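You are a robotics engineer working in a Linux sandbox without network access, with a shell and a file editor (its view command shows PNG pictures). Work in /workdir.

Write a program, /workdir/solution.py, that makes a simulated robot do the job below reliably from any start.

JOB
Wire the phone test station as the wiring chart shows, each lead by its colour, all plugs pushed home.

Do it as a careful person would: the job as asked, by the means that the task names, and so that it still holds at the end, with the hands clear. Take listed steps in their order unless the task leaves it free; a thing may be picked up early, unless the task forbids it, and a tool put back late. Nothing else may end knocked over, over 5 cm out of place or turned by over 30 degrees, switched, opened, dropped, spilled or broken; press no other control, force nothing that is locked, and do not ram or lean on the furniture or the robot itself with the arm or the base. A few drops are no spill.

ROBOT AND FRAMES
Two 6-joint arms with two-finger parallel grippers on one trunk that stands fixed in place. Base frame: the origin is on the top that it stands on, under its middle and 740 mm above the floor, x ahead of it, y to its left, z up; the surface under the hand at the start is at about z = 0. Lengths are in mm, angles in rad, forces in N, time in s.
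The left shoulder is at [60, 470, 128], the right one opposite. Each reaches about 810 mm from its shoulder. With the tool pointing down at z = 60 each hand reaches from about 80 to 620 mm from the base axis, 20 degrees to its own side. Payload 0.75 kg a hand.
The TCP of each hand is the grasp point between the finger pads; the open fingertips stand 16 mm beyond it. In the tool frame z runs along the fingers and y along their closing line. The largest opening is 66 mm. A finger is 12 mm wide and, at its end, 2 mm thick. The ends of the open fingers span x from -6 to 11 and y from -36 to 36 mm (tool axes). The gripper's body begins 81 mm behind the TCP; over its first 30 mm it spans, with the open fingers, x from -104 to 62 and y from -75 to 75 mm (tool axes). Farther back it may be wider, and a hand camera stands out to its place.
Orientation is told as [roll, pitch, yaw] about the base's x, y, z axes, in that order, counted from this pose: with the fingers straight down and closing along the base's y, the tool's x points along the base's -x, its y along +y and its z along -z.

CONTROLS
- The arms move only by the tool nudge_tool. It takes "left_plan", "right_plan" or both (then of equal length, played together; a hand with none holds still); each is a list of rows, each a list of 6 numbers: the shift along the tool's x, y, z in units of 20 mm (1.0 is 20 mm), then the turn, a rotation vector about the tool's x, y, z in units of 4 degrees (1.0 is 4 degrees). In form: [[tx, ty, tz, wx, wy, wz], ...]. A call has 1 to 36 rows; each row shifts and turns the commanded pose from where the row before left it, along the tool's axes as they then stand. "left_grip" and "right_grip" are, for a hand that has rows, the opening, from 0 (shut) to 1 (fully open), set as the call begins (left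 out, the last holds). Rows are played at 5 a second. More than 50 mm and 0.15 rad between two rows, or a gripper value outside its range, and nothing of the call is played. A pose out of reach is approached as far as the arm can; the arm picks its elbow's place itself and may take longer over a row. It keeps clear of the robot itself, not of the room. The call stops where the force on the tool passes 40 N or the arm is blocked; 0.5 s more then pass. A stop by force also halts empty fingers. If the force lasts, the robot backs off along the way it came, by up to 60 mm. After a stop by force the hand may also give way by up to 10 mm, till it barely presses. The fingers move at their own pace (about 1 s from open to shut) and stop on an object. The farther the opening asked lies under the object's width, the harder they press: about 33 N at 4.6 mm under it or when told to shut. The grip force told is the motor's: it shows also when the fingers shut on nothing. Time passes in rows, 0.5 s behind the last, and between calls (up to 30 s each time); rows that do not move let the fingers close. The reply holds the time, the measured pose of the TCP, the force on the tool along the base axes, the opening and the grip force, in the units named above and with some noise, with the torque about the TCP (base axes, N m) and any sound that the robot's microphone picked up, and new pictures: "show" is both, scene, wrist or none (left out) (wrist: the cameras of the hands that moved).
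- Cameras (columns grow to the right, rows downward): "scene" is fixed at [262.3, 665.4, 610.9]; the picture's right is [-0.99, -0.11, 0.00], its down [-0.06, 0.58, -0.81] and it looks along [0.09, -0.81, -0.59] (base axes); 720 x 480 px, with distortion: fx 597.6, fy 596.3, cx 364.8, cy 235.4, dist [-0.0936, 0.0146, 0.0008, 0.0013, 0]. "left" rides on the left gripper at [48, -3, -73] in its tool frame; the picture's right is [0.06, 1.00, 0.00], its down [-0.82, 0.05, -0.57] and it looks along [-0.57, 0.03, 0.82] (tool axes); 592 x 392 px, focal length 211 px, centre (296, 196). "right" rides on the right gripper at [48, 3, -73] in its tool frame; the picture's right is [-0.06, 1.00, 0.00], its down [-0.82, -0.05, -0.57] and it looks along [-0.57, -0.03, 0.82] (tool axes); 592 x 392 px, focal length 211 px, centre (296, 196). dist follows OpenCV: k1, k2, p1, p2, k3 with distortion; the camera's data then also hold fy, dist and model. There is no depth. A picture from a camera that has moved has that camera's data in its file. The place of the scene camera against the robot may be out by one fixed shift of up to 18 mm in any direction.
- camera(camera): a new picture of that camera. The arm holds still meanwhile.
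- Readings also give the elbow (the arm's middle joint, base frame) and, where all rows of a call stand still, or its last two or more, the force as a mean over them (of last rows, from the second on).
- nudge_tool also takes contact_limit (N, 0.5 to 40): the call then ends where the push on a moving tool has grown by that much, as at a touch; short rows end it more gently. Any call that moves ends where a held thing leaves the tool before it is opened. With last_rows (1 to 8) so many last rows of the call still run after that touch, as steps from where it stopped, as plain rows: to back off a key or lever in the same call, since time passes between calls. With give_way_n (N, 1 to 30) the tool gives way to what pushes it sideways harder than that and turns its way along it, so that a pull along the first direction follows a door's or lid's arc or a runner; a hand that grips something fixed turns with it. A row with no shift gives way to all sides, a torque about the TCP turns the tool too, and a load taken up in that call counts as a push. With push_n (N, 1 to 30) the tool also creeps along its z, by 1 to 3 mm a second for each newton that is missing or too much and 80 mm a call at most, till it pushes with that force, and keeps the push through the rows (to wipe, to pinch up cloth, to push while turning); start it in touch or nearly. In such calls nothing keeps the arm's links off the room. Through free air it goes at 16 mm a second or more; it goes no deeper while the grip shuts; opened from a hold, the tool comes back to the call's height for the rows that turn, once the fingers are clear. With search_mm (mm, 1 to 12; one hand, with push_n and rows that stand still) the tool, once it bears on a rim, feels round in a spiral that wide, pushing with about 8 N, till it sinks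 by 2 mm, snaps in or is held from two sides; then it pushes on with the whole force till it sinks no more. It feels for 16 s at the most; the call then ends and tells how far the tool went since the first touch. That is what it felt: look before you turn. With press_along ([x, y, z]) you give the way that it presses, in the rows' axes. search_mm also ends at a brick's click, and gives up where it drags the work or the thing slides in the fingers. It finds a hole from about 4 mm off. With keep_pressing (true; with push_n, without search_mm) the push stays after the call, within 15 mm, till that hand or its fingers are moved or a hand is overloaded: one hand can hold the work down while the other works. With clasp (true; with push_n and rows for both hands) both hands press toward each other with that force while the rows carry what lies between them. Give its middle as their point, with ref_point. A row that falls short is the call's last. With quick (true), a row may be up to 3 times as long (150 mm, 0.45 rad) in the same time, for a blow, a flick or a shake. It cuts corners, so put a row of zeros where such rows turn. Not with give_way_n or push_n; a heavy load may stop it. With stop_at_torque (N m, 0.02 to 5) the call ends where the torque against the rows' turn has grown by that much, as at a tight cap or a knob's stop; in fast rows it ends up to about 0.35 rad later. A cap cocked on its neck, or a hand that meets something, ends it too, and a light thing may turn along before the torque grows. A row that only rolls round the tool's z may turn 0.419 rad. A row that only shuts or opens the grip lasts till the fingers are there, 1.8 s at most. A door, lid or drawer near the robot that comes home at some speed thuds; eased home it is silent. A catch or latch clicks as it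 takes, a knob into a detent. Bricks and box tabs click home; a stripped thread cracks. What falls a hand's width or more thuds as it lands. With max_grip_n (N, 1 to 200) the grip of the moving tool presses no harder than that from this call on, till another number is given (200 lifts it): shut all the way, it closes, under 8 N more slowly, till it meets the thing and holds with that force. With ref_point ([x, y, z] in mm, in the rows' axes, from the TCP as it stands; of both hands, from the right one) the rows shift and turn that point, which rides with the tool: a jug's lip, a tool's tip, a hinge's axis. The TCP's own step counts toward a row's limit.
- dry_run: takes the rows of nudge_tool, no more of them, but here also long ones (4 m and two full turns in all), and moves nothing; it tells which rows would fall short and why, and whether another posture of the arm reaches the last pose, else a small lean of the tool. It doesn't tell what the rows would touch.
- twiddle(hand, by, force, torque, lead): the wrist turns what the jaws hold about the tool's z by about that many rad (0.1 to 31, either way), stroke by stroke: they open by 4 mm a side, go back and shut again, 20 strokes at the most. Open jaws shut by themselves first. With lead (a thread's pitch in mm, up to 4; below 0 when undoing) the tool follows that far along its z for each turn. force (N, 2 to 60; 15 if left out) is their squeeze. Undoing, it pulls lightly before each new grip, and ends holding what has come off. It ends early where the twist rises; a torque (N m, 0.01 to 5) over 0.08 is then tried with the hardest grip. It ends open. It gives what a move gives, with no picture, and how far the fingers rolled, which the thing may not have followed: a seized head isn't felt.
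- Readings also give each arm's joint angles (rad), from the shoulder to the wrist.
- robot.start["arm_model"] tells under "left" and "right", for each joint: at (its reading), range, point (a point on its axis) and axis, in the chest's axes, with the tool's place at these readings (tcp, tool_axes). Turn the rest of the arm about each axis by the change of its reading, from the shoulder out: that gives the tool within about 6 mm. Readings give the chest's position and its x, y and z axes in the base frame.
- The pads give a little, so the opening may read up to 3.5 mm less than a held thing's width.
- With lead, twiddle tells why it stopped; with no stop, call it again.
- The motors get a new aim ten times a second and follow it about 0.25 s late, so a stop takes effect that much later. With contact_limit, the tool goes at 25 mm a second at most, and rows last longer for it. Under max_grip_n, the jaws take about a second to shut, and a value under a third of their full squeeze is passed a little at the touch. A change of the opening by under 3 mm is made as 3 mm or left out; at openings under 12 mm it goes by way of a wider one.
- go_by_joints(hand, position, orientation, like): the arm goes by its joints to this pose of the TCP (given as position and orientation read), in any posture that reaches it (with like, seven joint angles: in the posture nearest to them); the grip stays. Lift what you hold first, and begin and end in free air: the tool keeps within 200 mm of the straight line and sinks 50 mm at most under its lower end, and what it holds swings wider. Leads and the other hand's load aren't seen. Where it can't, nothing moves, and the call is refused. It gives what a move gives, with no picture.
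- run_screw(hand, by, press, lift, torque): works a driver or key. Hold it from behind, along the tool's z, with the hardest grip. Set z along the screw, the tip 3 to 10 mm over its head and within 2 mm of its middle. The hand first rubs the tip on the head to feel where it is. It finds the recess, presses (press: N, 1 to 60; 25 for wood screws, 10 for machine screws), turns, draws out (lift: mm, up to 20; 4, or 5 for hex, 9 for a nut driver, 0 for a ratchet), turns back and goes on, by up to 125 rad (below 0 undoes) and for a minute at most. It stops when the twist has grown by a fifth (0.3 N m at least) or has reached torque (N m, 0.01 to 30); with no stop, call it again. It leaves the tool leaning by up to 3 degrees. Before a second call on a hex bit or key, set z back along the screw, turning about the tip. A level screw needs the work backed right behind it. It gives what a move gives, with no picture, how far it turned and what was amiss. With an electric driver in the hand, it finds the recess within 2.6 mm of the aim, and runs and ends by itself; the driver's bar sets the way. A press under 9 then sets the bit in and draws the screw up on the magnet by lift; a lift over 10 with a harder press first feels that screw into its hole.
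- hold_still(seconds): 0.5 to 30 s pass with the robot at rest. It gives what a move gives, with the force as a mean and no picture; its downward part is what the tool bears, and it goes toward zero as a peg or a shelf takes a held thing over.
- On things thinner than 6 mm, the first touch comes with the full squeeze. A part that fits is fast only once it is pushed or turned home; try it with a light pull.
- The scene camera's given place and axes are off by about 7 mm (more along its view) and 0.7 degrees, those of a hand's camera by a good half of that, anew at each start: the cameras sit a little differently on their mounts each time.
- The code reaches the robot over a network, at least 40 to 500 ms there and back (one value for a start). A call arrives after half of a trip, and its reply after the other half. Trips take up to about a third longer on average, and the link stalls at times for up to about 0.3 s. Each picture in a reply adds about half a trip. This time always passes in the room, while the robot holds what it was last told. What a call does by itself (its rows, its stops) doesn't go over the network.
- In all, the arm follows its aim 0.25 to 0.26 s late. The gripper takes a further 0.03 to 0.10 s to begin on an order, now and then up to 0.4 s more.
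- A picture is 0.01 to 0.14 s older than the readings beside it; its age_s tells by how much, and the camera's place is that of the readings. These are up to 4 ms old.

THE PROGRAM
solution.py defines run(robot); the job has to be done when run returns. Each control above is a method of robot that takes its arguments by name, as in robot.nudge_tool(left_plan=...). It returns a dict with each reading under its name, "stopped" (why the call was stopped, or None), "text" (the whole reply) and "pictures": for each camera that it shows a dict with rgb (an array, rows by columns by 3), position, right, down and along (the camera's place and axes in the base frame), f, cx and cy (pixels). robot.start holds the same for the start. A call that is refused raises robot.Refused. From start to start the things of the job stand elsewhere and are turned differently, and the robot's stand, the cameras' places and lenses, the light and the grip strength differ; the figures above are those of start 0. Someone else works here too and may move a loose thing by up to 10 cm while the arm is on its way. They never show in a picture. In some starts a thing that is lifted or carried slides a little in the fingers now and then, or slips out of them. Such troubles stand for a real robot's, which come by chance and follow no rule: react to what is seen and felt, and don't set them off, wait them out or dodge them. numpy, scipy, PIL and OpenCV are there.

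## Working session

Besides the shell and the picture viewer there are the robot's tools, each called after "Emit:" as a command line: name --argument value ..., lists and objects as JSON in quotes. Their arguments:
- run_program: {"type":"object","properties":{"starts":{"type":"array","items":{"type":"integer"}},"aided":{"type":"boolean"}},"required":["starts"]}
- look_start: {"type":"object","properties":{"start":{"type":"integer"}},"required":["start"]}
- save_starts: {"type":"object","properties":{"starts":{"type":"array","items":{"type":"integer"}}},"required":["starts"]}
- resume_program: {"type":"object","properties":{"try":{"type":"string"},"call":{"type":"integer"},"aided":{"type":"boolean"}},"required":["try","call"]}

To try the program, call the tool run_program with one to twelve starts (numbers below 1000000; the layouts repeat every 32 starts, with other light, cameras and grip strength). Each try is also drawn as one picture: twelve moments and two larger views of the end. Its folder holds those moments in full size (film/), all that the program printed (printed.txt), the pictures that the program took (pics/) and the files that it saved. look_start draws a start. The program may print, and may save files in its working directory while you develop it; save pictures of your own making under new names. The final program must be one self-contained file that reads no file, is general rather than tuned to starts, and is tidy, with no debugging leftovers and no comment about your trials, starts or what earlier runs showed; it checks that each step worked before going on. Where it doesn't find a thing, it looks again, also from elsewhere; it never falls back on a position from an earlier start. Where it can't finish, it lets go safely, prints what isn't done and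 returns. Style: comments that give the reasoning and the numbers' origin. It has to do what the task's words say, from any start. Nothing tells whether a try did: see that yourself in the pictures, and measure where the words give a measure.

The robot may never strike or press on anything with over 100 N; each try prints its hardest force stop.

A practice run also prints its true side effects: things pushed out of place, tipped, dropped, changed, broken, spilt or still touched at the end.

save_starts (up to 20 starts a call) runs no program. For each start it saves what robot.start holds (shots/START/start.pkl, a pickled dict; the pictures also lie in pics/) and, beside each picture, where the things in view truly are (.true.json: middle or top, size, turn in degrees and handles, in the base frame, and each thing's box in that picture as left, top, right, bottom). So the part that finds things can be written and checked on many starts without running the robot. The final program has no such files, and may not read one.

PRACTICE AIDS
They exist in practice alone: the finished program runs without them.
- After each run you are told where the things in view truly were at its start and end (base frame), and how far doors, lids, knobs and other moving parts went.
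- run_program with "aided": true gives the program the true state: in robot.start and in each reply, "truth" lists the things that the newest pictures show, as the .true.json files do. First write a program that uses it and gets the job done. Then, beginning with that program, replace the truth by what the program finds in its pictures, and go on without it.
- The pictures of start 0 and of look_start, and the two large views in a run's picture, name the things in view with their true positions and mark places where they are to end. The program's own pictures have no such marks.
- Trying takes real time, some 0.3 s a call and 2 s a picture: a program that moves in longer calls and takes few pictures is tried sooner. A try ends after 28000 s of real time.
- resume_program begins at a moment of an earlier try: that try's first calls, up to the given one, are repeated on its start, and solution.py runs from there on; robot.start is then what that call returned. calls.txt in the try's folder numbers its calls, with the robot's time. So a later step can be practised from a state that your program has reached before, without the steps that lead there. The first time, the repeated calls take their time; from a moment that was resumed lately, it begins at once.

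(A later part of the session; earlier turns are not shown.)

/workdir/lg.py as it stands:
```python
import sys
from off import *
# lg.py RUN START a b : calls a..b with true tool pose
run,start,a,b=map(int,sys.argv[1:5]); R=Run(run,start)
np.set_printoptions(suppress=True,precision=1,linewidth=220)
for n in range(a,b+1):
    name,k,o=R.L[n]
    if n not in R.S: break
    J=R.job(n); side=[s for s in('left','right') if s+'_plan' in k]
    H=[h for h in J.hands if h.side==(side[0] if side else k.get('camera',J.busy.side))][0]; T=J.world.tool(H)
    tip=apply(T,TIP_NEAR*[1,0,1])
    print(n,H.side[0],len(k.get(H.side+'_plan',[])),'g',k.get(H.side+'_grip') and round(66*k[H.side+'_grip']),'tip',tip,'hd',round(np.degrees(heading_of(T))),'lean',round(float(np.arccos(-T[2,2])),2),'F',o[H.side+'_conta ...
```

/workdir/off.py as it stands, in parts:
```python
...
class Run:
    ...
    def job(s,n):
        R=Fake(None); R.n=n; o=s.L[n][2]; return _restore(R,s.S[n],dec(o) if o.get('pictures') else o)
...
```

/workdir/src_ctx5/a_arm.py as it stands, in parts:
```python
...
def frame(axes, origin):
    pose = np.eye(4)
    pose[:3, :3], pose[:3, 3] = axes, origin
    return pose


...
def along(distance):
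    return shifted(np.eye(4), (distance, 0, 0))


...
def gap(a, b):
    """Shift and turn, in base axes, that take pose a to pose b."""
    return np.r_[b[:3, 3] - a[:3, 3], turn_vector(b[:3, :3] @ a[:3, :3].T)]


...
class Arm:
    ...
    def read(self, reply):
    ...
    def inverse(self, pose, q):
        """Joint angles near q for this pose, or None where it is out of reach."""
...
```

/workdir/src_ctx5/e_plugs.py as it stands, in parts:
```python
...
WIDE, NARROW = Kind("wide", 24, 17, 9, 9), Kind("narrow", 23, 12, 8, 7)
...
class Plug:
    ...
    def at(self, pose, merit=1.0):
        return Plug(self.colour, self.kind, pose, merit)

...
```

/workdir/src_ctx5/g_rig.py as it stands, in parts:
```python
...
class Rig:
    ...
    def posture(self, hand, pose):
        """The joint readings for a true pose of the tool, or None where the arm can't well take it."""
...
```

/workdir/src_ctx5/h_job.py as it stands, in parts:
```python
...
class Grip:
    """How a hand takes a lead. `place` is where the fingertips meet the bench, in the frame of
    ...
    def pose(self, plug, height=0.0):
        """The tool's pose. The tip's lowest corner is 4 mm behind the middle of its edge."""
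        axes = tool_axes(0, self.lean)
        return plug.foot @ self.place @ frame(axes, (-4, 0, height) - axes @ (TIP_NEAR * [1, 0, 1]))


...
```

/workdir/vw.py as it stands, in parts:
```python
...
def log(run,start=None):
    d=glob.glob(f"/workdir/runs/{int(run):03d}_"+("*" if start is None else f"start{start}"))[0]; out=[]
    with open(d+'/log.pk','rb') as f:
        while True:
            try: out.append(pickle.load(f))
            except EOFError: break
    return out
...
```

```bash
cd /workdir && cat > t7.py <<'E'
from off import *
L=log(20,4)
for n in (365,366,367,383,384,385):
    o=L[n][2]; print(n,L[n][0],o['left_joint angles'],o['text'][:330].replace('\n',' | '))
    for k in o:
        if 'reach' in k: print('   ',k,o[k])
E
python3 t7.py | cut -c1-520; python3 lg.py 20 1 196 204; python3 lg.py 20 1 158 165;  python3 lg.py 20 3 134 139; python3 lg.py 20 3 163 169
```

```text
365 nudge_tool [1.028, 0.187, 0.0, 2.211, -0.559, 0.258, 0.777] t: 735.2 | left_position: [298.4, 127.9, 19.4] | left_orientation: [-0.002, -0.539, -0.757] | left_contact_force: [-11.0, -1.8, 16.2] | left_mean force: [-12.25, -1.16, 17.66] | left_moment: [0.1, 0.18, 0.08] | left_gripper_width: 0.0 | left_grip_force: 25.7 | left_joint angles: [1.028, 0.187, 0.0, 2.211, -0.559, 0.258, 0.777] | left_elbow: [119.
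366 nudge_tool [1.035, 0.187, 0.0, 2.211, -0.553, 0.257, 0.778] t: 737.5 | left_position: [295.8, 125.5, 19.5] | left_orientation: [-0.009, -0.539, -0.756] | left_contact_force: [-1.3, 0.3, -0.2] | left_mean force: [-1.01, -0.32, 0.64] | left_moment: [-0.03, -0.02, -0.01] | left_gripper_width: 11.7 | left_grip_force: 0.0 | left_joint angles: [1.035, 0.187, 0.0, 2.211, -0.553, 0.257, 0.778] | left_elbow: [118.
    left hand out of reach, approached as far as the arm can row 1 (row 1: the arm can't take that pose from this posture; short by 0.0 mm and 0.07 rad)
367 nudge_tool [0.972, 0.024, 0.0, 2.236, -0.291, 0.337, 0.464] t: 739.2 | left_position: [302.9, 147.3, 66.7] | left_orientation: [-0.023, -0.565, -0.75] | left_contact_force: [0.0, 0.0, -1.4] | left_moment: [-0.05, -0.01, 0.0] | left_gripper_width: 12.0 | left_grip_force: 0.1 | left_joint angles: [0.972, 0.024, 0.0, 2.236, -0.291, 0.337, 0.464] | left_elbow: [97.9, 414.9, 426.1] | right_position: [291.1, -4
383 nudge_tool [0.939, 0.133, 0.0, 2.295, -0.236, 0.112, 0.314] t: 772.4 | left_position: [305.6, 142.8, 27.0] | left_orientation: [-0.03, -0.608, -0.841] | left_contact_force: [-0.4, 0.1, 1.9] | left_mean force: [-0.6, -0.55, 1.8] | left_moment: [0.02, -0.02, 0.0] | left_gripper_width: 27.8 | left_grip_force: 0.0 | left_joint angles: [0.939, 0.133, 0.0, 2.295, -0.236, 0.112, 0.314] | left_elbow: [118.0, 391.
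    left hand out of reach, approached as far as the arm can row 1 (row 1: the arm can't take that pose from this posture; short by 0.0 mm and 0.07 rad)
384 nudge_tool [0.913, 0.108, 0.0, 2.332, 0.278, 0.049, -0.236] t: 773.7 | left_position: [306.6, 146.2, 32.4] | left_orientation: [-0.045, -0.654, -0.86] | left_contact_force: [-1.3, -4.4, -1.5] | left_moment: [0.05, -0.01, 0.11] | left_gripper_width: 27.3 | left_grip_force: 0.1 | left_joint angles: [0.913, 0.108, 0.0, 2.332, 0.278, 0.049, -0.236] | left_elbow: [115.9, 397.1, 420.0] | left hand out of reach,
    left hand out of reach, approached as far as the arm can row 1 (row 1: the arm can't take that pose from this posture; short by 10.0 mm and 0.052 rad)
385 nudge_tool [0.956, 0.105, 0.0, 2.337, 0.45, 0.051, -0.398] t: 775.2 | left_position: [290.2, 136.1, 32.8] | left_orientation: [-0.063, -0.652, -0.89] | left_contact_force: [-10.6, -5.9, 1.4] | left_moment: [0.19, -0.15, 0.49] | left_gripper_width: 64.2 | left_grip_force: 0.0 | left_joint angles: [0.956, 0.105, 0.0, 2.337, 0.45, 0.051, -0.398] | left_elbow: [112.0, 395.8, 419.9] | left hand out of reach, 
    left hand out of reach, approached as far as the arm can row 1 (row 1: the arm can't take that pose from this posture; short by 9.0 mm and 0.052 rad)
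196 l 12 g 66 tip [262.7 300.3  54.2] hd -18 lean 0.5 F [0.0, 0.2, 1.1] w 65.9 0.1 P  
197 l 5 g 2 tip [264.3 298.4  51.7] hd -18 lean 0.5 F [-1.3, 0.9, 0.2] w 1.5 0.0   
198 l 4 g None tip [266.1 298.4  17.3] hd -18 lean 0.5 F [0.2, -0.7, 0.7] w 1.5 0.0   
199 l 3 g 29 tip [266.2 298.4  16.8] hd -18 lean 0.51 F [1.1, 1.0, 0.5] w 29.2 0.1 P  
200 l 2 g None tip [266.2 299.5  10.4] hd -18 lean 0.5 F [0.1, 0.5, 0.3] w 29.2 0.1   
201 l 4 g None tip [265.8 297.4  -0. ] hd -18 lean 0.51 F [-9.1, 5.3, 16.6] w 30.0 1.0   
202 l 2 g None tip [265.8 297.3  -0.2] hd -18 lean 0.51 F [-17.1, 8.6, 29.7] w 30.0 1.9   
203 l 5 g 0.0 tip [267.1 298.8   0.3] hd -18 lean 0.52 F [-0.5, 1.2, 1.5] w 28.5 0.0   stopped in row 1 (left hand): the force on the tool passed its limit at 49 N (the readings are from after the 
204 l 3 g 40 tip [268.2 303.4   0.3] hd -17 lean 0.51 F [-2.2, 5.1, 6.3] w 39.6 0.1   
158 r 9 g None tip [317.5  51.4  37.2] hd 0 lean 0.5 F [-7.6, -2.8, -0.8] w 11.5 32.9   
159 r 15 g None tip [317.4  52.5  36.3] hd 0 lean 0.5 F [-8.6, -2.0, -0.3] w 11.5 33.0   
160 r 4 g None tip [317.4  52.3  36.3] hd 0 lean 0.5 F [-10.2, -1.6, -1.4] w 11.5 32.9   
161 r 4 g None tip [317.4  52.2  36.2] hd 0 lean 0.5 F [-14.8, -0.2, 1.8] w 11.5 33.1   
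162 r 4 g None tip [317.4  52.   36. ] hd 0 lean 0.5 F [-20.4, -2.0, 1.3] w 11.5 32.4   
163 r 4 g None tip [317.3  53.   36.6] hd 0 lean 0.5 F [0.9, 0.5, 0.4] w 11.5 32.6   stopped in row 3 (right hand): the arm was blocked; the commanded pose is now the measured one
164 r 5 g None tip [317.   52.4  36.7] hd 0 lean 0.5 F [-1.2, -3.2, 0.0] w 11.5 33.2   
165 r 4 g None tip [303.7  52.3  31.9] hd 0 lean 0.5 F [1.6, 4.1, -0.8] w 11.5 33.4   
134 r 15 g None tip [320.5  49.5  35.7] hd 0 lean 0.54 F [-7.4, -2.1, 1.0] w 11.5 31.0   
135 r 4 g None tip [320.8  49.4  35.8] hd 1 lean 0.54 F [-10.6, -2.6, 1.6] w 11.5 31.0   
136 r 4 g None tip [321.7  49.6  35.9] hd 1 lean 0.54 F [-15.3, -3.6, -0.8] w 11.5 31.5   
137 r 4 g None tip [323.3  49.4  35.8] hd 1 lean 0.54 F [-16.3, -2.6, -1.1] w 11.5 31.1   
138 r 4 g None tip [325.9  48.8  35.7] hd 1 lean 0.54 F [-0.1, -0.2, 1.7] w 11.5 30.8  snap stopped in row 4 (right hand): the arm was blocked; the commanded pose is now the measured one
139 r 5 g None tip [325.9  48.8  35.7] hd 1 lean 0.54 F [0.2, -2.4, -0.5] w 11.5 30.7   
163 l 4 g None tip [319.9 141.4  39.4] hd 1 lean 0.26 F [-14.6, 5.0, 4.7] w 15.8 30.8   
164 l 4 g None tip [320.  141.5  39.4] hd 1 lean 0.26 F [-17.9, 6.4, 5.0] w 15.8 31.1   
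165 l 4 g None tip [320.  141.6  39.4] hd 1 lean 0.26 F [-22.7, 4.9, 5.2] w 15.8 30.9   
166 l 4 g None tip [319.9 141.7  39.4] hd 1 lean 0.26 F [-28.8, 5.1, 4.4] w 15.8 30.8   
167 l 4 g None tip [320.7 142.   39.2] hd 1 lean 0.26 F [-28.5, 4.1, 1.6] w 15.8 31.2   
168 l 4 g None tip [321.1 141.   39. ] hd 1 lean 0.26 F [0.6, -0.6, -2.7] w 15.8 30.7   stopped in row 4 (left hand): the arm was blocked; the commanded pose is now the measured one
169 l 5 g None tip [321.1 141.   39. ] hd 1 lean 0.26 F [-0.2, -1.1, 1.5] w 15.8 31.3   
```

```bash
cd /workdir && grep -n "black computer PHONE" runs/020_start3/notes.txt | head -3; awk '/black computer PHONE/{f=1} f{print; c++} c>75{exit}' runs/020_start3/notes.txt | cut -c1-150; echo; for s in 0 1 2 3 4 5; do echo start $s; grep -B1 "press .*snap" runs/020_start$s/notes.txt | grep -v "^--" | cut -c1-90 | paste - - ; done
```

```text
143:145 black computer PHONE [274. 333.] -6 merit 0.86 crossed 12 ('left', 0.5)
297:302 black computer PHONE [308. -81.] -9 merit 0.61 crossed 8 ('left', 0.5)
145 black computer PHONE [274. 333.] -6 merit 0.86 crossed 12 ('left', 0.5)
   pull 6
   hover 146 0.94 [ 0.5 -0.  -0.2  0.2  0.9  0. ] (102, 108)
   close 149 0.82 [ 1.2  0.3 -0.8  0.2  0.1 -0.1]
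   down [0.7 0.  0.5]
   shut 153 15.8 [ 0.8 -0.4  0.6]
   free 154 267 0.01
   held 155 0.89 [  2.2   0.    1.7   0.  -13.3  -0.1] rough 1110 [ 2.   1.3 -8.8]
   socket 156 0.7 (27, 31) [-0.   0.1  0. ]
   socket 157 0.68 (42, 47) [-0.  0. -0.]
   peck (0, 0)
      nose [-3.9  0.7 -0.5]
      nose [-3.7  1.   0.2]
      nose [-3.4 -0.7  0.4]
      load 161 [5.5 0.3 1.9] [-4.2, 0.0, -0.2] None
      wiggle [5.8 0.2 1.9] [-4.6, -1.0, -0.5] None
      push 9 [5.8 0.3 1.8] [-14.6, 5.0, 4.7]  None
      push 13 [5.9 0.4 1.8] [-17.9, 6.4, 5.0]  None
      push 17 [5.9 0.5 1.8] [-22.7, 4.9, 5.2]  None
      push 21 [5.8 0.6 1.8] [-28.8, 5.1, 4.4]  None
      push 25 [6.6 0.9 1.6] [-28.5, 4.1, 1.6]  None
      push 29 [ 7.  -0.1  1.4] [0.6, -0.6, -2.7]  stopped in row 4 (left hand): the arm was blocked; the commanded pose is now the measured one
   press 169  [ 7.  -0.1  1.4] [-0.2, -1.1, 1.5]
   look 175 left [263. 264.] (131, 138)
      saw black narrow [266. 248.] -8 0.87
175 black pink phone [266. 248.] -8 merit 0.87 crossed 10 ('left', 0.5)
   pull 6
   hover 176 0.62 [ 3.   0.   0.1  4.5 -0.5  2.1] (118, 135)
   close 179 0.58 [-1.5 -0.1  2.2  5.5  0.2 -1.4]
   down [ 0.4  0.6 -1.8]
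   shut 182 13.3 [-0.3  0.3 -2.7]
SETBACK 182 the fingers are 13.3 mm apart on a thing 12 mm wide
   look 185 left [266. 248.] (117, 135)
      saw black narrow [268. 251.] -3 0.86
185 black pink phone [268. 251.] -3 merit 0.86 crossed 2 ('left', 0.5)
   shift grip left 0.05 [-75.  -0.] 33.2 20
   spot [245. 105.] 0
   pull 24
   hover 187 0.73 [ 2.6 -0.5  0.  -5.   0.9 -0.3] (145, 158)
   down [ 0.2 -1.7 -1.2]
   shut 193 2.2 [ 0.4  1.  -1.3]
   look 199 left [245. 105.] (79, 107)
   look 200 left [268. 251.] (125, 138)
   look 201 left [249. 295.] (106, 110)
   look 202 left [249. 145.] (65, 92)
      saw black narrow [308. 184.] 50 0.62
   look 203 left [308. 184.] (73, 100)
      saw black narrow [325. 131.] -167 0.42
      saw black narrow [307. 184.] 50 0.56
203 black pink phone [307. 184.] 50 merit 0.56 crossed 164 ('right', 0.7)
   pull 23
   hover 205 0.15 [-4.4 -6.  -0.  -2.1 -3.2 -1.6] (100, 133)
SETBACK 205 the plug isn't where it was
   look 209 left [307. 184.] (72, 105)
      saw black narrow [326. 131.] -166 0.37
      saw black narrow [307. 183.] 50 0.63
209 black pink phone [307. 183.] 50 merit 0.63 crossed 138 ('right', 0.7)
   pull 23
   hover 211 0.16 [-4.3 -5.8 -0.  -1.7 -2.5 -1.8] (112, 144)
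SETBACK 211 the plug isn't where it was
   look 213 left [307. 183.] (77, 104)
      saw black narrow [327. 131.] -166 0.39
      saw black narrow [307. 183.] 50 0.6
213 black pink phone [307. 183.] 50 merit 0.6 crossed 128 ('right', 0.7)
   pull 23
   hover 215 0.16 [-5.9 -7.6 -0.  -1.7 -2.3 -1.7] (103, 136)
SETBACK 215 the plug isn't where it was
   look 219 left [307. 183.] (73, 103)
      saw black narrow [326. 131.] -167 0.38
      saw black narrow [307. 183.] 50 0.61
219 black pink phone [307. 183.] 50 merit 0.61 crossed 141 ('right', 0.7)
   pull 23
   hover 221 0.15 [-4.7 -6.3 -0.  -2.2 -3.2 -1.6] (113, 142)
SETBACK 221 the plug isn't where it was
   look 223 left [307. 183.] (78, 108)
      saw black wide [326. 129.] 13 0.45

start 0
      push 13 [ 8.2 -0.7  0.5] [-10.8, -0.2, -3.0] snap None	   press 25 snap [ 8.9 -0.1  0.3] [-1.7, 0.5, -0.6]
      push 17 [ 6.6 -0.4  0.2] [-19.5, -0.1, -1.1] snap None	   press 48 snap [6.6 0.1 0.2] [-0.4, -1.2, -1.7]
      push 17 [5.1 0.  0.2] [-21.8, -2.5, 1.0] snap None	   press 74 snap [5.2 0.1 0.1] [0.2, -1.2, -0.7]
      push 25 [ 6.9 -0.3 -0.3] [-24.5, 1.4, -3.8] snap None	   press 99 snap [ 6.9 -0.1 -0.4] [5.8, 1.3, -5.2]
      push 25 [ 9.6 -0.6  0.4] [-25.6, -1.1, -1.1] snap None	   press 126 snap [9.5 0.2 0.2] [-1.2, -0.4, 2.6]
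      push 17 [ 7.6  0.1 -0.7] [-19.2, -0.6, -1.7] snap None	   press 194 snap [ 7.7  0.2 -0.7] [0.6, 0.8, 0.0]
      push 17 [ 8.4 -0.4  0.2] [-22.5, -2.2, 3.9] snap None	   press 217 snap [ 8.4 -0.4  0.2] [-2.1, -2.1, 4.0]
      push 21 [ 4.3 -0.2 -0.5] [-1.9, -1.3, 1.9] snap stopped in row 4 (right hand): the a	   press 267 snap [ 4.2 -0.2 -0.5] [-0.9, -2.5, -1.2]
start 1
      push 21 [ 8.3  0.3 -0.3] [-22.4, 2.4, 3.7] snap None	   press 27 snap [ 8.3 -0.2 -0.4] [1.7, -1.7, -0.9]
      push 21 [5.4 0.6 0.4] [-25.6, 1.4, 1.3] snap None	   press 54 snap [5.4 0.4 0.3] [-0.6, 0.1, -0.6]
      push 17 [ 4.4 -0.  -0. ] [-17.9, -2.2, 1.7] snap None	   press 77 snap [4.4 0.4 0.2] [-0.9, -0.5, 0.6]
      push 17 [ 7.2 -0.7 -0. ] [-11.7, 1.1, -6.7] snap None	   press 102 snap [ 7.3 -0.4  0. ] [2.8, 1.0, -4.7]
      push 21 [ 8.4 -0.4 -0.4] [-22.1, -0.9, -1.0] snap None	   press 126 snap [ 8.4  0.1 -0.2] [1.7, 1.7, -3.2]
      push 13 [ 6.  -0.5 -0.1] [-14.6, -2.5, 1.6] snap None	   press 189 snap [6.  0.  0.2] [-0.1, -1.3, -2.1]
      push 17 [ 8.4  1.1 -0.6] [-15.2, -0.9, -5.5] snap None	   press 239 snap [ 8.5  0.8 -0.7] [1.8, -2.2, -3.0]
      push 13 [5.  0.9 0.8] [-15.0, -0.2, 2.4] snap None	   press 261 snap [5.1 0.6 0.7] [0.6, -1.1, -0.3]
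start 2
      push 17 [ 9.2  0.6 -0.5] [-15.6, -1.1, -2.2] snap None	   press 26 snap [ 9.2  0.4 -0.4] [0.0, -1.4, -5.0]
      push 21 [6.2 0.4 0. ] [-16.5, -1.6, -5.5] snap None	   press 50 snap [ 6.2  0.3 -0.1] [1.1, 0.1, -0.7]
      push 13 [4.9 0.5 0.7] [-10.0, 0.9, -0.5] snap None	   press 71 snap [5.3 0.1 0.6] [2.5, 0.5, -2.4]
      push 21 [ 7.4  0.7 -0. ] [-22.8, -1.0, -1.5] snap None	   press 95 snap [7.6 0.3 0.1] [0.2, 0.9, -1.1]
      push 21 [7.5 1.8 0.7] [-20.3, 0.5, -2.1] snap None	   press 135 snap [7.9 0.8 0.5] [2.4, 1.4, -4.3]
      push 13 [5.3 1.2 1. ] [-13.9, 1.1, 3.6] snap None	   press 156 snap [5.8 0.4 0.5] [0.2, -1.6, -3.1]
      push 13 [ 9.1  0.4 -1.2] [-12.8, -0.1, -1.6] snap None	   press 207 snap [ 9.   0.3 -1.2] [-2.2, 0.6, 0.7]
      push 17 [ 7.7  0.9 -1. ] [-17.6, 0.8, -2.1] snap None	   press 292 snap [ 8.3  0.1 -1.4] [-0.6, -0.8, -1.5]
      push 21 [8.6 1.  1.3] [-21.6, -0.2, -1.1]  None	   press 458 snap [10.5  0.1  1.2] [5.2, 1.2, -3.9]
start 3
      push 17 [ 9.   0.4 -0.9] [-12.1, -1.7, -6.7] snap None	   press 26 snap [ 9.1 -0.1 -0.9] [3.4, -0.7, -3.8]
      push 13 [ 6.5  0.6 -0. ] [-10.2, -1.0, -2.7] snap None	   press 46 snap [ 6.7  0.3 -0.2] [-3.7, 1.2, 3.1]
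      push 17 [ 5.7 -0.1  0.4] [-19.9, -3.3, 1.1] snap None	   press 69 snap [ 5.6 -0.3  0.4] [0.6, 1.5, -1.8]
      push 21 [ 8.   0.1 -0.4] [-18.9, -1.3, -2.3] snap None	   press 91 snap [ 7.9 -0.1 -0.5] [-1.2, -2.0, 0.3]
      push 21 [ 9.6 -0.3 -0.7] [-21.5, -2.7, -3.8] snap None	   press 115 snap [ 9.3 -0.4 -0.7] [-0.1, 0.1, -2.0]
      push 21 [6.7 0.7 0.1] [-0.1, -0.2, 1.7] snap stopped in row 4 (right hand): the arm 	   press 139 snap [6.7 0.7 0. ] [0.2, -2.4, -0.5]
      push 17 [6.2 0.5 0.2] [-15.9, -2.1, -1.2] snap None	   press 278 snap [7.1 0.5 0.5] [1.3, 0.8, -4.0]
      push 17 [ 7.5  1.1 -0.7] [-16.8, 1.7, 0.9] snap None	   press 322 snap [ 7.4  0.5 -0.5] [0.9, -1.0, 0.4]
start 4
      push 17 [ 7.7 -0.1 -0.9] [-13.3, -0.4, -2.1] snap None	   press 27 snap [ 9.  -0.2 -0.7] [1.2, -0.9, -3.6]
      push 21 [4.8 0.4 0.4] [-21.7, 0.5, -2.8] snap None	   press 49 snap [4.9 0.2 0.3] [-3.9, 1.3, 3.3]
      push 13 [6.3 0.2 0.2] [-12.8, -0.3, -2.7] snap None	   press 71 snap [6.4 0.2 0.2] [-1.4, -0.6, 0.3]
      push 21 [ 9.1  0.2 -0.6] [-18.5, 0.8, -4.1] snap None	   press 189 snap [ 9.2  0.2 -0.7] [2.3, 1.6, -0.9]
      push 17 [ 9.   0.1 -1. ] [-13.2, 1.8, -3.3] snap None	   press 214 snap [ 9.1  0.1 -1. ] [1.6, 0.9, -3.1]
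      push 21 [7.1 0.  0.2] [0.1, -1.1, -0.8] snap stopped in row 4 (right hand): the arm 	   press 236 snap [ 7.1 -0.   0.3] [0.4, -3.9, -5.6]
      push 21 [ 9.5  0.8 -0.8] [-20.2, -1.2, -4.3] snap None	   press 300 snap [ 9.6  0.5 -0.9] [0.5, -0.2, -0.8]
start 5
      push 13 [ 7.  -0.6 -0.4] [-13.2, 1.0, 0.1] snap None	   press 25 snap [ 7.5 -0.2 -0.4] [-2.9, 2.8, 5.3]
      wiggle [2.8 0.  0.7] [-12.1, 1.9, 2.2] None	   press 43 snap [2.9 0.1 0.9] [-1.8, -0.1, -1.7]
      push 13 [ 4.9 -0.5  0.7] [-17.9, -1.9, 1.1] snap None	   press 68 snap [ 4.9 -0.1  0.7] [-0.2, -0.1, 2.1]
      push 21 [ 6.7 -0.9  0.4] [-21.8, -0.6, 0.0] snap None	   press 93 snap [ 6.8 -0.5  0.4] [3.8, 2.0, -5.2]
      push 17 [ 8.4 -1.1 -0.7] [-20.4, -1.9, 1.2] snap None	   press 115 snap [ 8.4 -0.4 -0.6] [-1.7, 0.0, -2.7]
      push 13 [ 5.8 -0.7  0.3] [-11.5, 2.2, -0.9] snap None	   press 172 snap [ 6.  -0.2  0.3] [1.7, 1.3, -0.1]
      push 17 [ 7.4 -1.5  0.5] [-19.4, 3.1, 1.4] snap None	   press 210 snap [ 7.8 -0.7  0.5] [-0.6, 1.7, -0.5]
```

```bash
cd /workdir && cat > t7.py <<'E'
from off import *
np.set_printoptions(suppress=True,precision=3,linewidth=220)
rows=[]
for s in range(6):
    R=Run(20,s)
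    for n in range(1,len(R.L)-1):
        name,k,o=R.L[n]
        if name!='nudge_tool' or n-1 not in R.S: continue
        side=[x for x in('left','right') if x+'_plan' in k][0]
        H=[h for h in R.job(n-1).hands if h.side==side][0]
        aim=H.next_aim
        if not o['stopped']: H.read(o)
        g=gap(H.pose,aim)
        if (o['stopped'] and 'blocked' in o['stopped']) or (not o['stopped'] and np.linalg.norm(g[:3])>55):
            q=H.inverse(aim,H.q); print(s,n,side,'BLOCK' if o['stopped'] else '',round(np.linalg.norm(g[:3])),round(np.linalg.norm(g[3:]),3),q-H.q if q is not None else None,o[side+'_contact_force'])
E
python3 t7.py | cut -c1-520
```

```text
0 124 left  64 0.098 [-0.11   0.001 -0.019 -0.056 -0.012  0.004] [-18.9, -0.5, -3.2]
0 125 left  74 0.115 [-0.126 -0.001 -0.023 -0.059 -0.003  0.002] [-25.6, -1.1, -1.1]
0 169 left  83 0.124 [ 0.125  0.01   0.006  0.065 -0.026  0.009] [9.2, 14.8, 5.1]
0 253 right  59 0.086 [-0.091 -0.007  0.001 -0.04  -0.022  0.007] [-17.3, -2.7, 3.3]
0 254 right  73 0.105 [-0.111 -0.009  0.001 -0.052 -0.02   0.006] [-18.9, -1.1, 0.5]
0 255 right BLOCK 91 0.129 [-0.139 -0.005 -0.009 -0.062 -0.021  0.001] [-0.5, -0.3, 3.4]
0 264 right  57 0.081 [-0.087  0.005 -0.015 -0.035 -0.008 -0.002] [-14.1, -3.8, -0.7]
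0 265 right  72 0.104 [-0.11   0.003 -0.017 -0.045 -0.008 -0.002] [-16.4, -1.1, -2.0]
0 266 right BLOCK 90 0.128 [-0.138  0.006 -0.026 -0.055 -0.008 -0.006] [-1.9, -1.3, 1.9]
1 161 right  62 0.092 [-0.094  0.004 -0.011 -0.043 -0.008  0.   ] [-14.8, -0.2, 1.8]
1 162 right  80 0.121 [-0.122  0.003 -0.012 -0.056 -0.011  0.001] [-20.4, -2.0, 1.3]
1 163 right BLOCK 99 0.148 [-0.15   0.003 -0.014 -0.069 -0.012  0.001] [0.9, 0.5, 0.4]
1 188 right  59 0.086 [-0.091  0.007 -0.017 -0.035 -0.004 -0.004] [-14.6, -2.5, 1.6]
2 155 right  59 0.091 [-0.091  0.002 -0.002 -0.038 -0.004  0.003] [-13.9, 1.1, 3.6]
2 291 right  58 0.087 [-0.099  0.001 -0.014 -0.053 -0.006 -0.004] [-17.6, 0.8, -2.1]
3 136 right  57 0.085 [-0.09  -0.001 -0.001 -0.038 -0.01   0.001] [-15.3, -3.6, -0.8]
3 137 right  74 0.111 [-0.116 -0.001 -0.002 -0.051 -0.01   0.002] [-16.3, -2.6, -1.1]
3 138 right BLOCK 94 0.138 [-0.146  0.    -0.008 -0.063 -0.011 -0.001] [-0.1, -0.2, 1.7]
3 167 left  61 0.1 [-0.119  0.003 -0.023 -0.066 -0.033 -0.009] [-28.5, 4.1, 1.6]
3 168 left BLOCK 71 0.116 [-0.139  0.004 -0.029 -0.077 -0.036 -0.011] [0.6, -0.6, -2.7]
4 233 right  63 0.092 [-0.095  0.007 -0.024 -0.043 -0.001 -0.007] [-15.4, -5.3, 0.1]
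4 234 right  81 0.119 [-0.123  0.006 -0.024 -0.055 -0.004 -0.008] [-17.5, -0.6, 0.5]
4 235 right BLOCK 101 0.147 [-0.152  0.007 -0.028 -0.068 -0.005 -0.01 ] [0.1, -1.1, -0.8]
4 385 left  187 1.318 [-0.511  0.111 -0.49  -0.335  1.307  0.832] [-10.6, -5.9, 1.4]
4 386 left  203 1.328 [-0.54   0.019 -0.363 -0.486  1.29   0.945] [-12.0, -6.2, 0.7]
4 387 left  156 1.328 [-0.424  0.092 -0.463 -0.409  1.307  1.008] [-11.3, -6.9, 0.5]
4 388 left  114 1.335 [-0.336  0.258 -0.716 -0.392  1.38   1.115] [-12.4, -4.9, 0.9]
4 389 left  123 1.334 [-0.347  0.154 -0.555 -0.366  1.327  1.067] [-9.0, -7.2, -1.2]
4 390 left  83 1.334 [-0.255  0.25  -0.703 -0.345  1.362  1.16 ] [-9.5, -8.3, -1.7]
4 391 left  85 1.342 [-0.243  0.375 -0.906 -0.366  1.44   1.218] [-10.6, -7.9, -2.1]
4 392 left  79 1.341 [-0.247  0.263 -0.725 -0.423  1.374  1.257] [-9.9, -6.2, -0.6]
4 393 left  61 1.342 [-0.168  0.375 -0.907 -0.459  1.425  1.398] [-8.1, -7.3, -2.0]
4 394 left  106 1.342 [-0.12   0.626 -1.345 -0.438  1.595  1.471] [-9.0, -5.3, -0.7]
4 395 left  352 1.123 [-0.772 -0.562 -0.289 -0.695  1.426  0.829] [-10.2, -6.6, -1.5]
4 400 left  97 1.336 [-0.171  0.047 -0.4   -0.359  1.249  1.263] [-11.1, -6.2, -2.7]
4 401 left  56 1.343 [-0.177  0.282 -0.752 -0.414  1.364  1.336] [-9.8, -7.1, -4.2]
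4 402 left  104 1.338 [ 0.061  0.07  -0.434 -0.398  1.21   1.565] [-9.7, -7.0, -3.5]
4 403 left  183 1.351 [-0.475  0.004 -0.344 -0.543  1.288  1.104] [-10.2, -7.6, -3.0]
4 404 left  204 1.346 [-0.237 -0.292  0.002 -0.472  1.2    1.3  ] [-8.8, -6.6, -4.4]
5 171 right  59 0.089 [-0.088  0.001 -0.006 -0.024  0.005  0.001] [-11.5, 2.2, -0.9]
```

```bash
cd /workdir && cat > t7.py <<'E'
from off import *
R=Run(20,1); J=R.job(8); J.world.state[3:]=0
for face in (340,390,440):
  for H in J.hands[:1]:
    print('face',face,H.side)
    for y in (-150,-100,-50,0,50,100,150,200,250,300,335):
        out=[]
        for lean in (0.25,0.38,0.5,0.6,0.7):
            g=Grip(H,lean,WIDE); p=Plug('red',WIDE,frame(np.eye(3),(face,y,40)))
            qs=[J.posture(H,g.pose(p.at(p.pose@along(d)),h)) for d,h in ((0,0),(-50,0),(0,40))]
            out.append('  -  ' if any(q is None for q in qs) else '%5.2f'%min(q[4] for q in qs))
        print(y,*out)
E
python3 t7.py; grep -h "held" runs/020_start*/notes.txt | awk '{print $3}' | sort -n | head -12 | tr '\n' ' '
```

```text
face 340 left
-150   -     -     -     -     -  
-100   -     -     -     -     -  
-50   -    1.26  1.22  1.19  1.17
0  1.17  1.12  1.08  1.06  1.05
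50  1.05  1.01  0.97  0.95  0.95
100  0.96  0.91  0.87  0.86  0.87
150  0.89  0.83  0.79  0.78  0.80
200  0.83  0.75  0.71  0.71  0.73
250  0.77  0.69  0.64  0.63  0.66
300  0.73  0.63  0.56  0.55  0.57
335  0.70  0.59  0.51  0.48  0.50
face 390 left
-150   -     -     -     -     -  
-100   -     -     -     -     -  
-50   -     -    1.22  1.19  1.15
0  1.20  1.13  1.08  1.04  1.02
50  1.08  1.01  0.96  0.93  0.91
100  0.98  0.91  0.86  0.83  0.82
150  0.90  0.83  0.77  0.74  0.74
200  0.83  0.75  0.68  0.66  0.66
250  0.77  0.68  0.60  0.57  0.58
300  0.73  0.61  0.52  0.48  0.48
335  0.70  0.57  0.47  0.41  0.41
face 440 left
-150   -     -     -     -     -  
-100   -     -     -     -     -  
-50   -     -     -     -    1.15
0   -    1.15  1.08  1.04  1.00
50  1.12  1.02  0.96  0.92  0.89
100  1.01  0.92  0.86  0.81  0.79
150  0.92  0.83  0.76  0.72  0.70
200  0.85  0.75  0.68  0.63  0.61
250  0.79  0.68  0.59  0.54  0.52
300  0.74  0.61  0.51  0.44  0.42
335  0.71  0.57  0.46  0.38  0.35
0.45 0.58 0.64 0.77 0.79 0.8 0.81 0.86 0.87 0.89 0.92 0.92 
```

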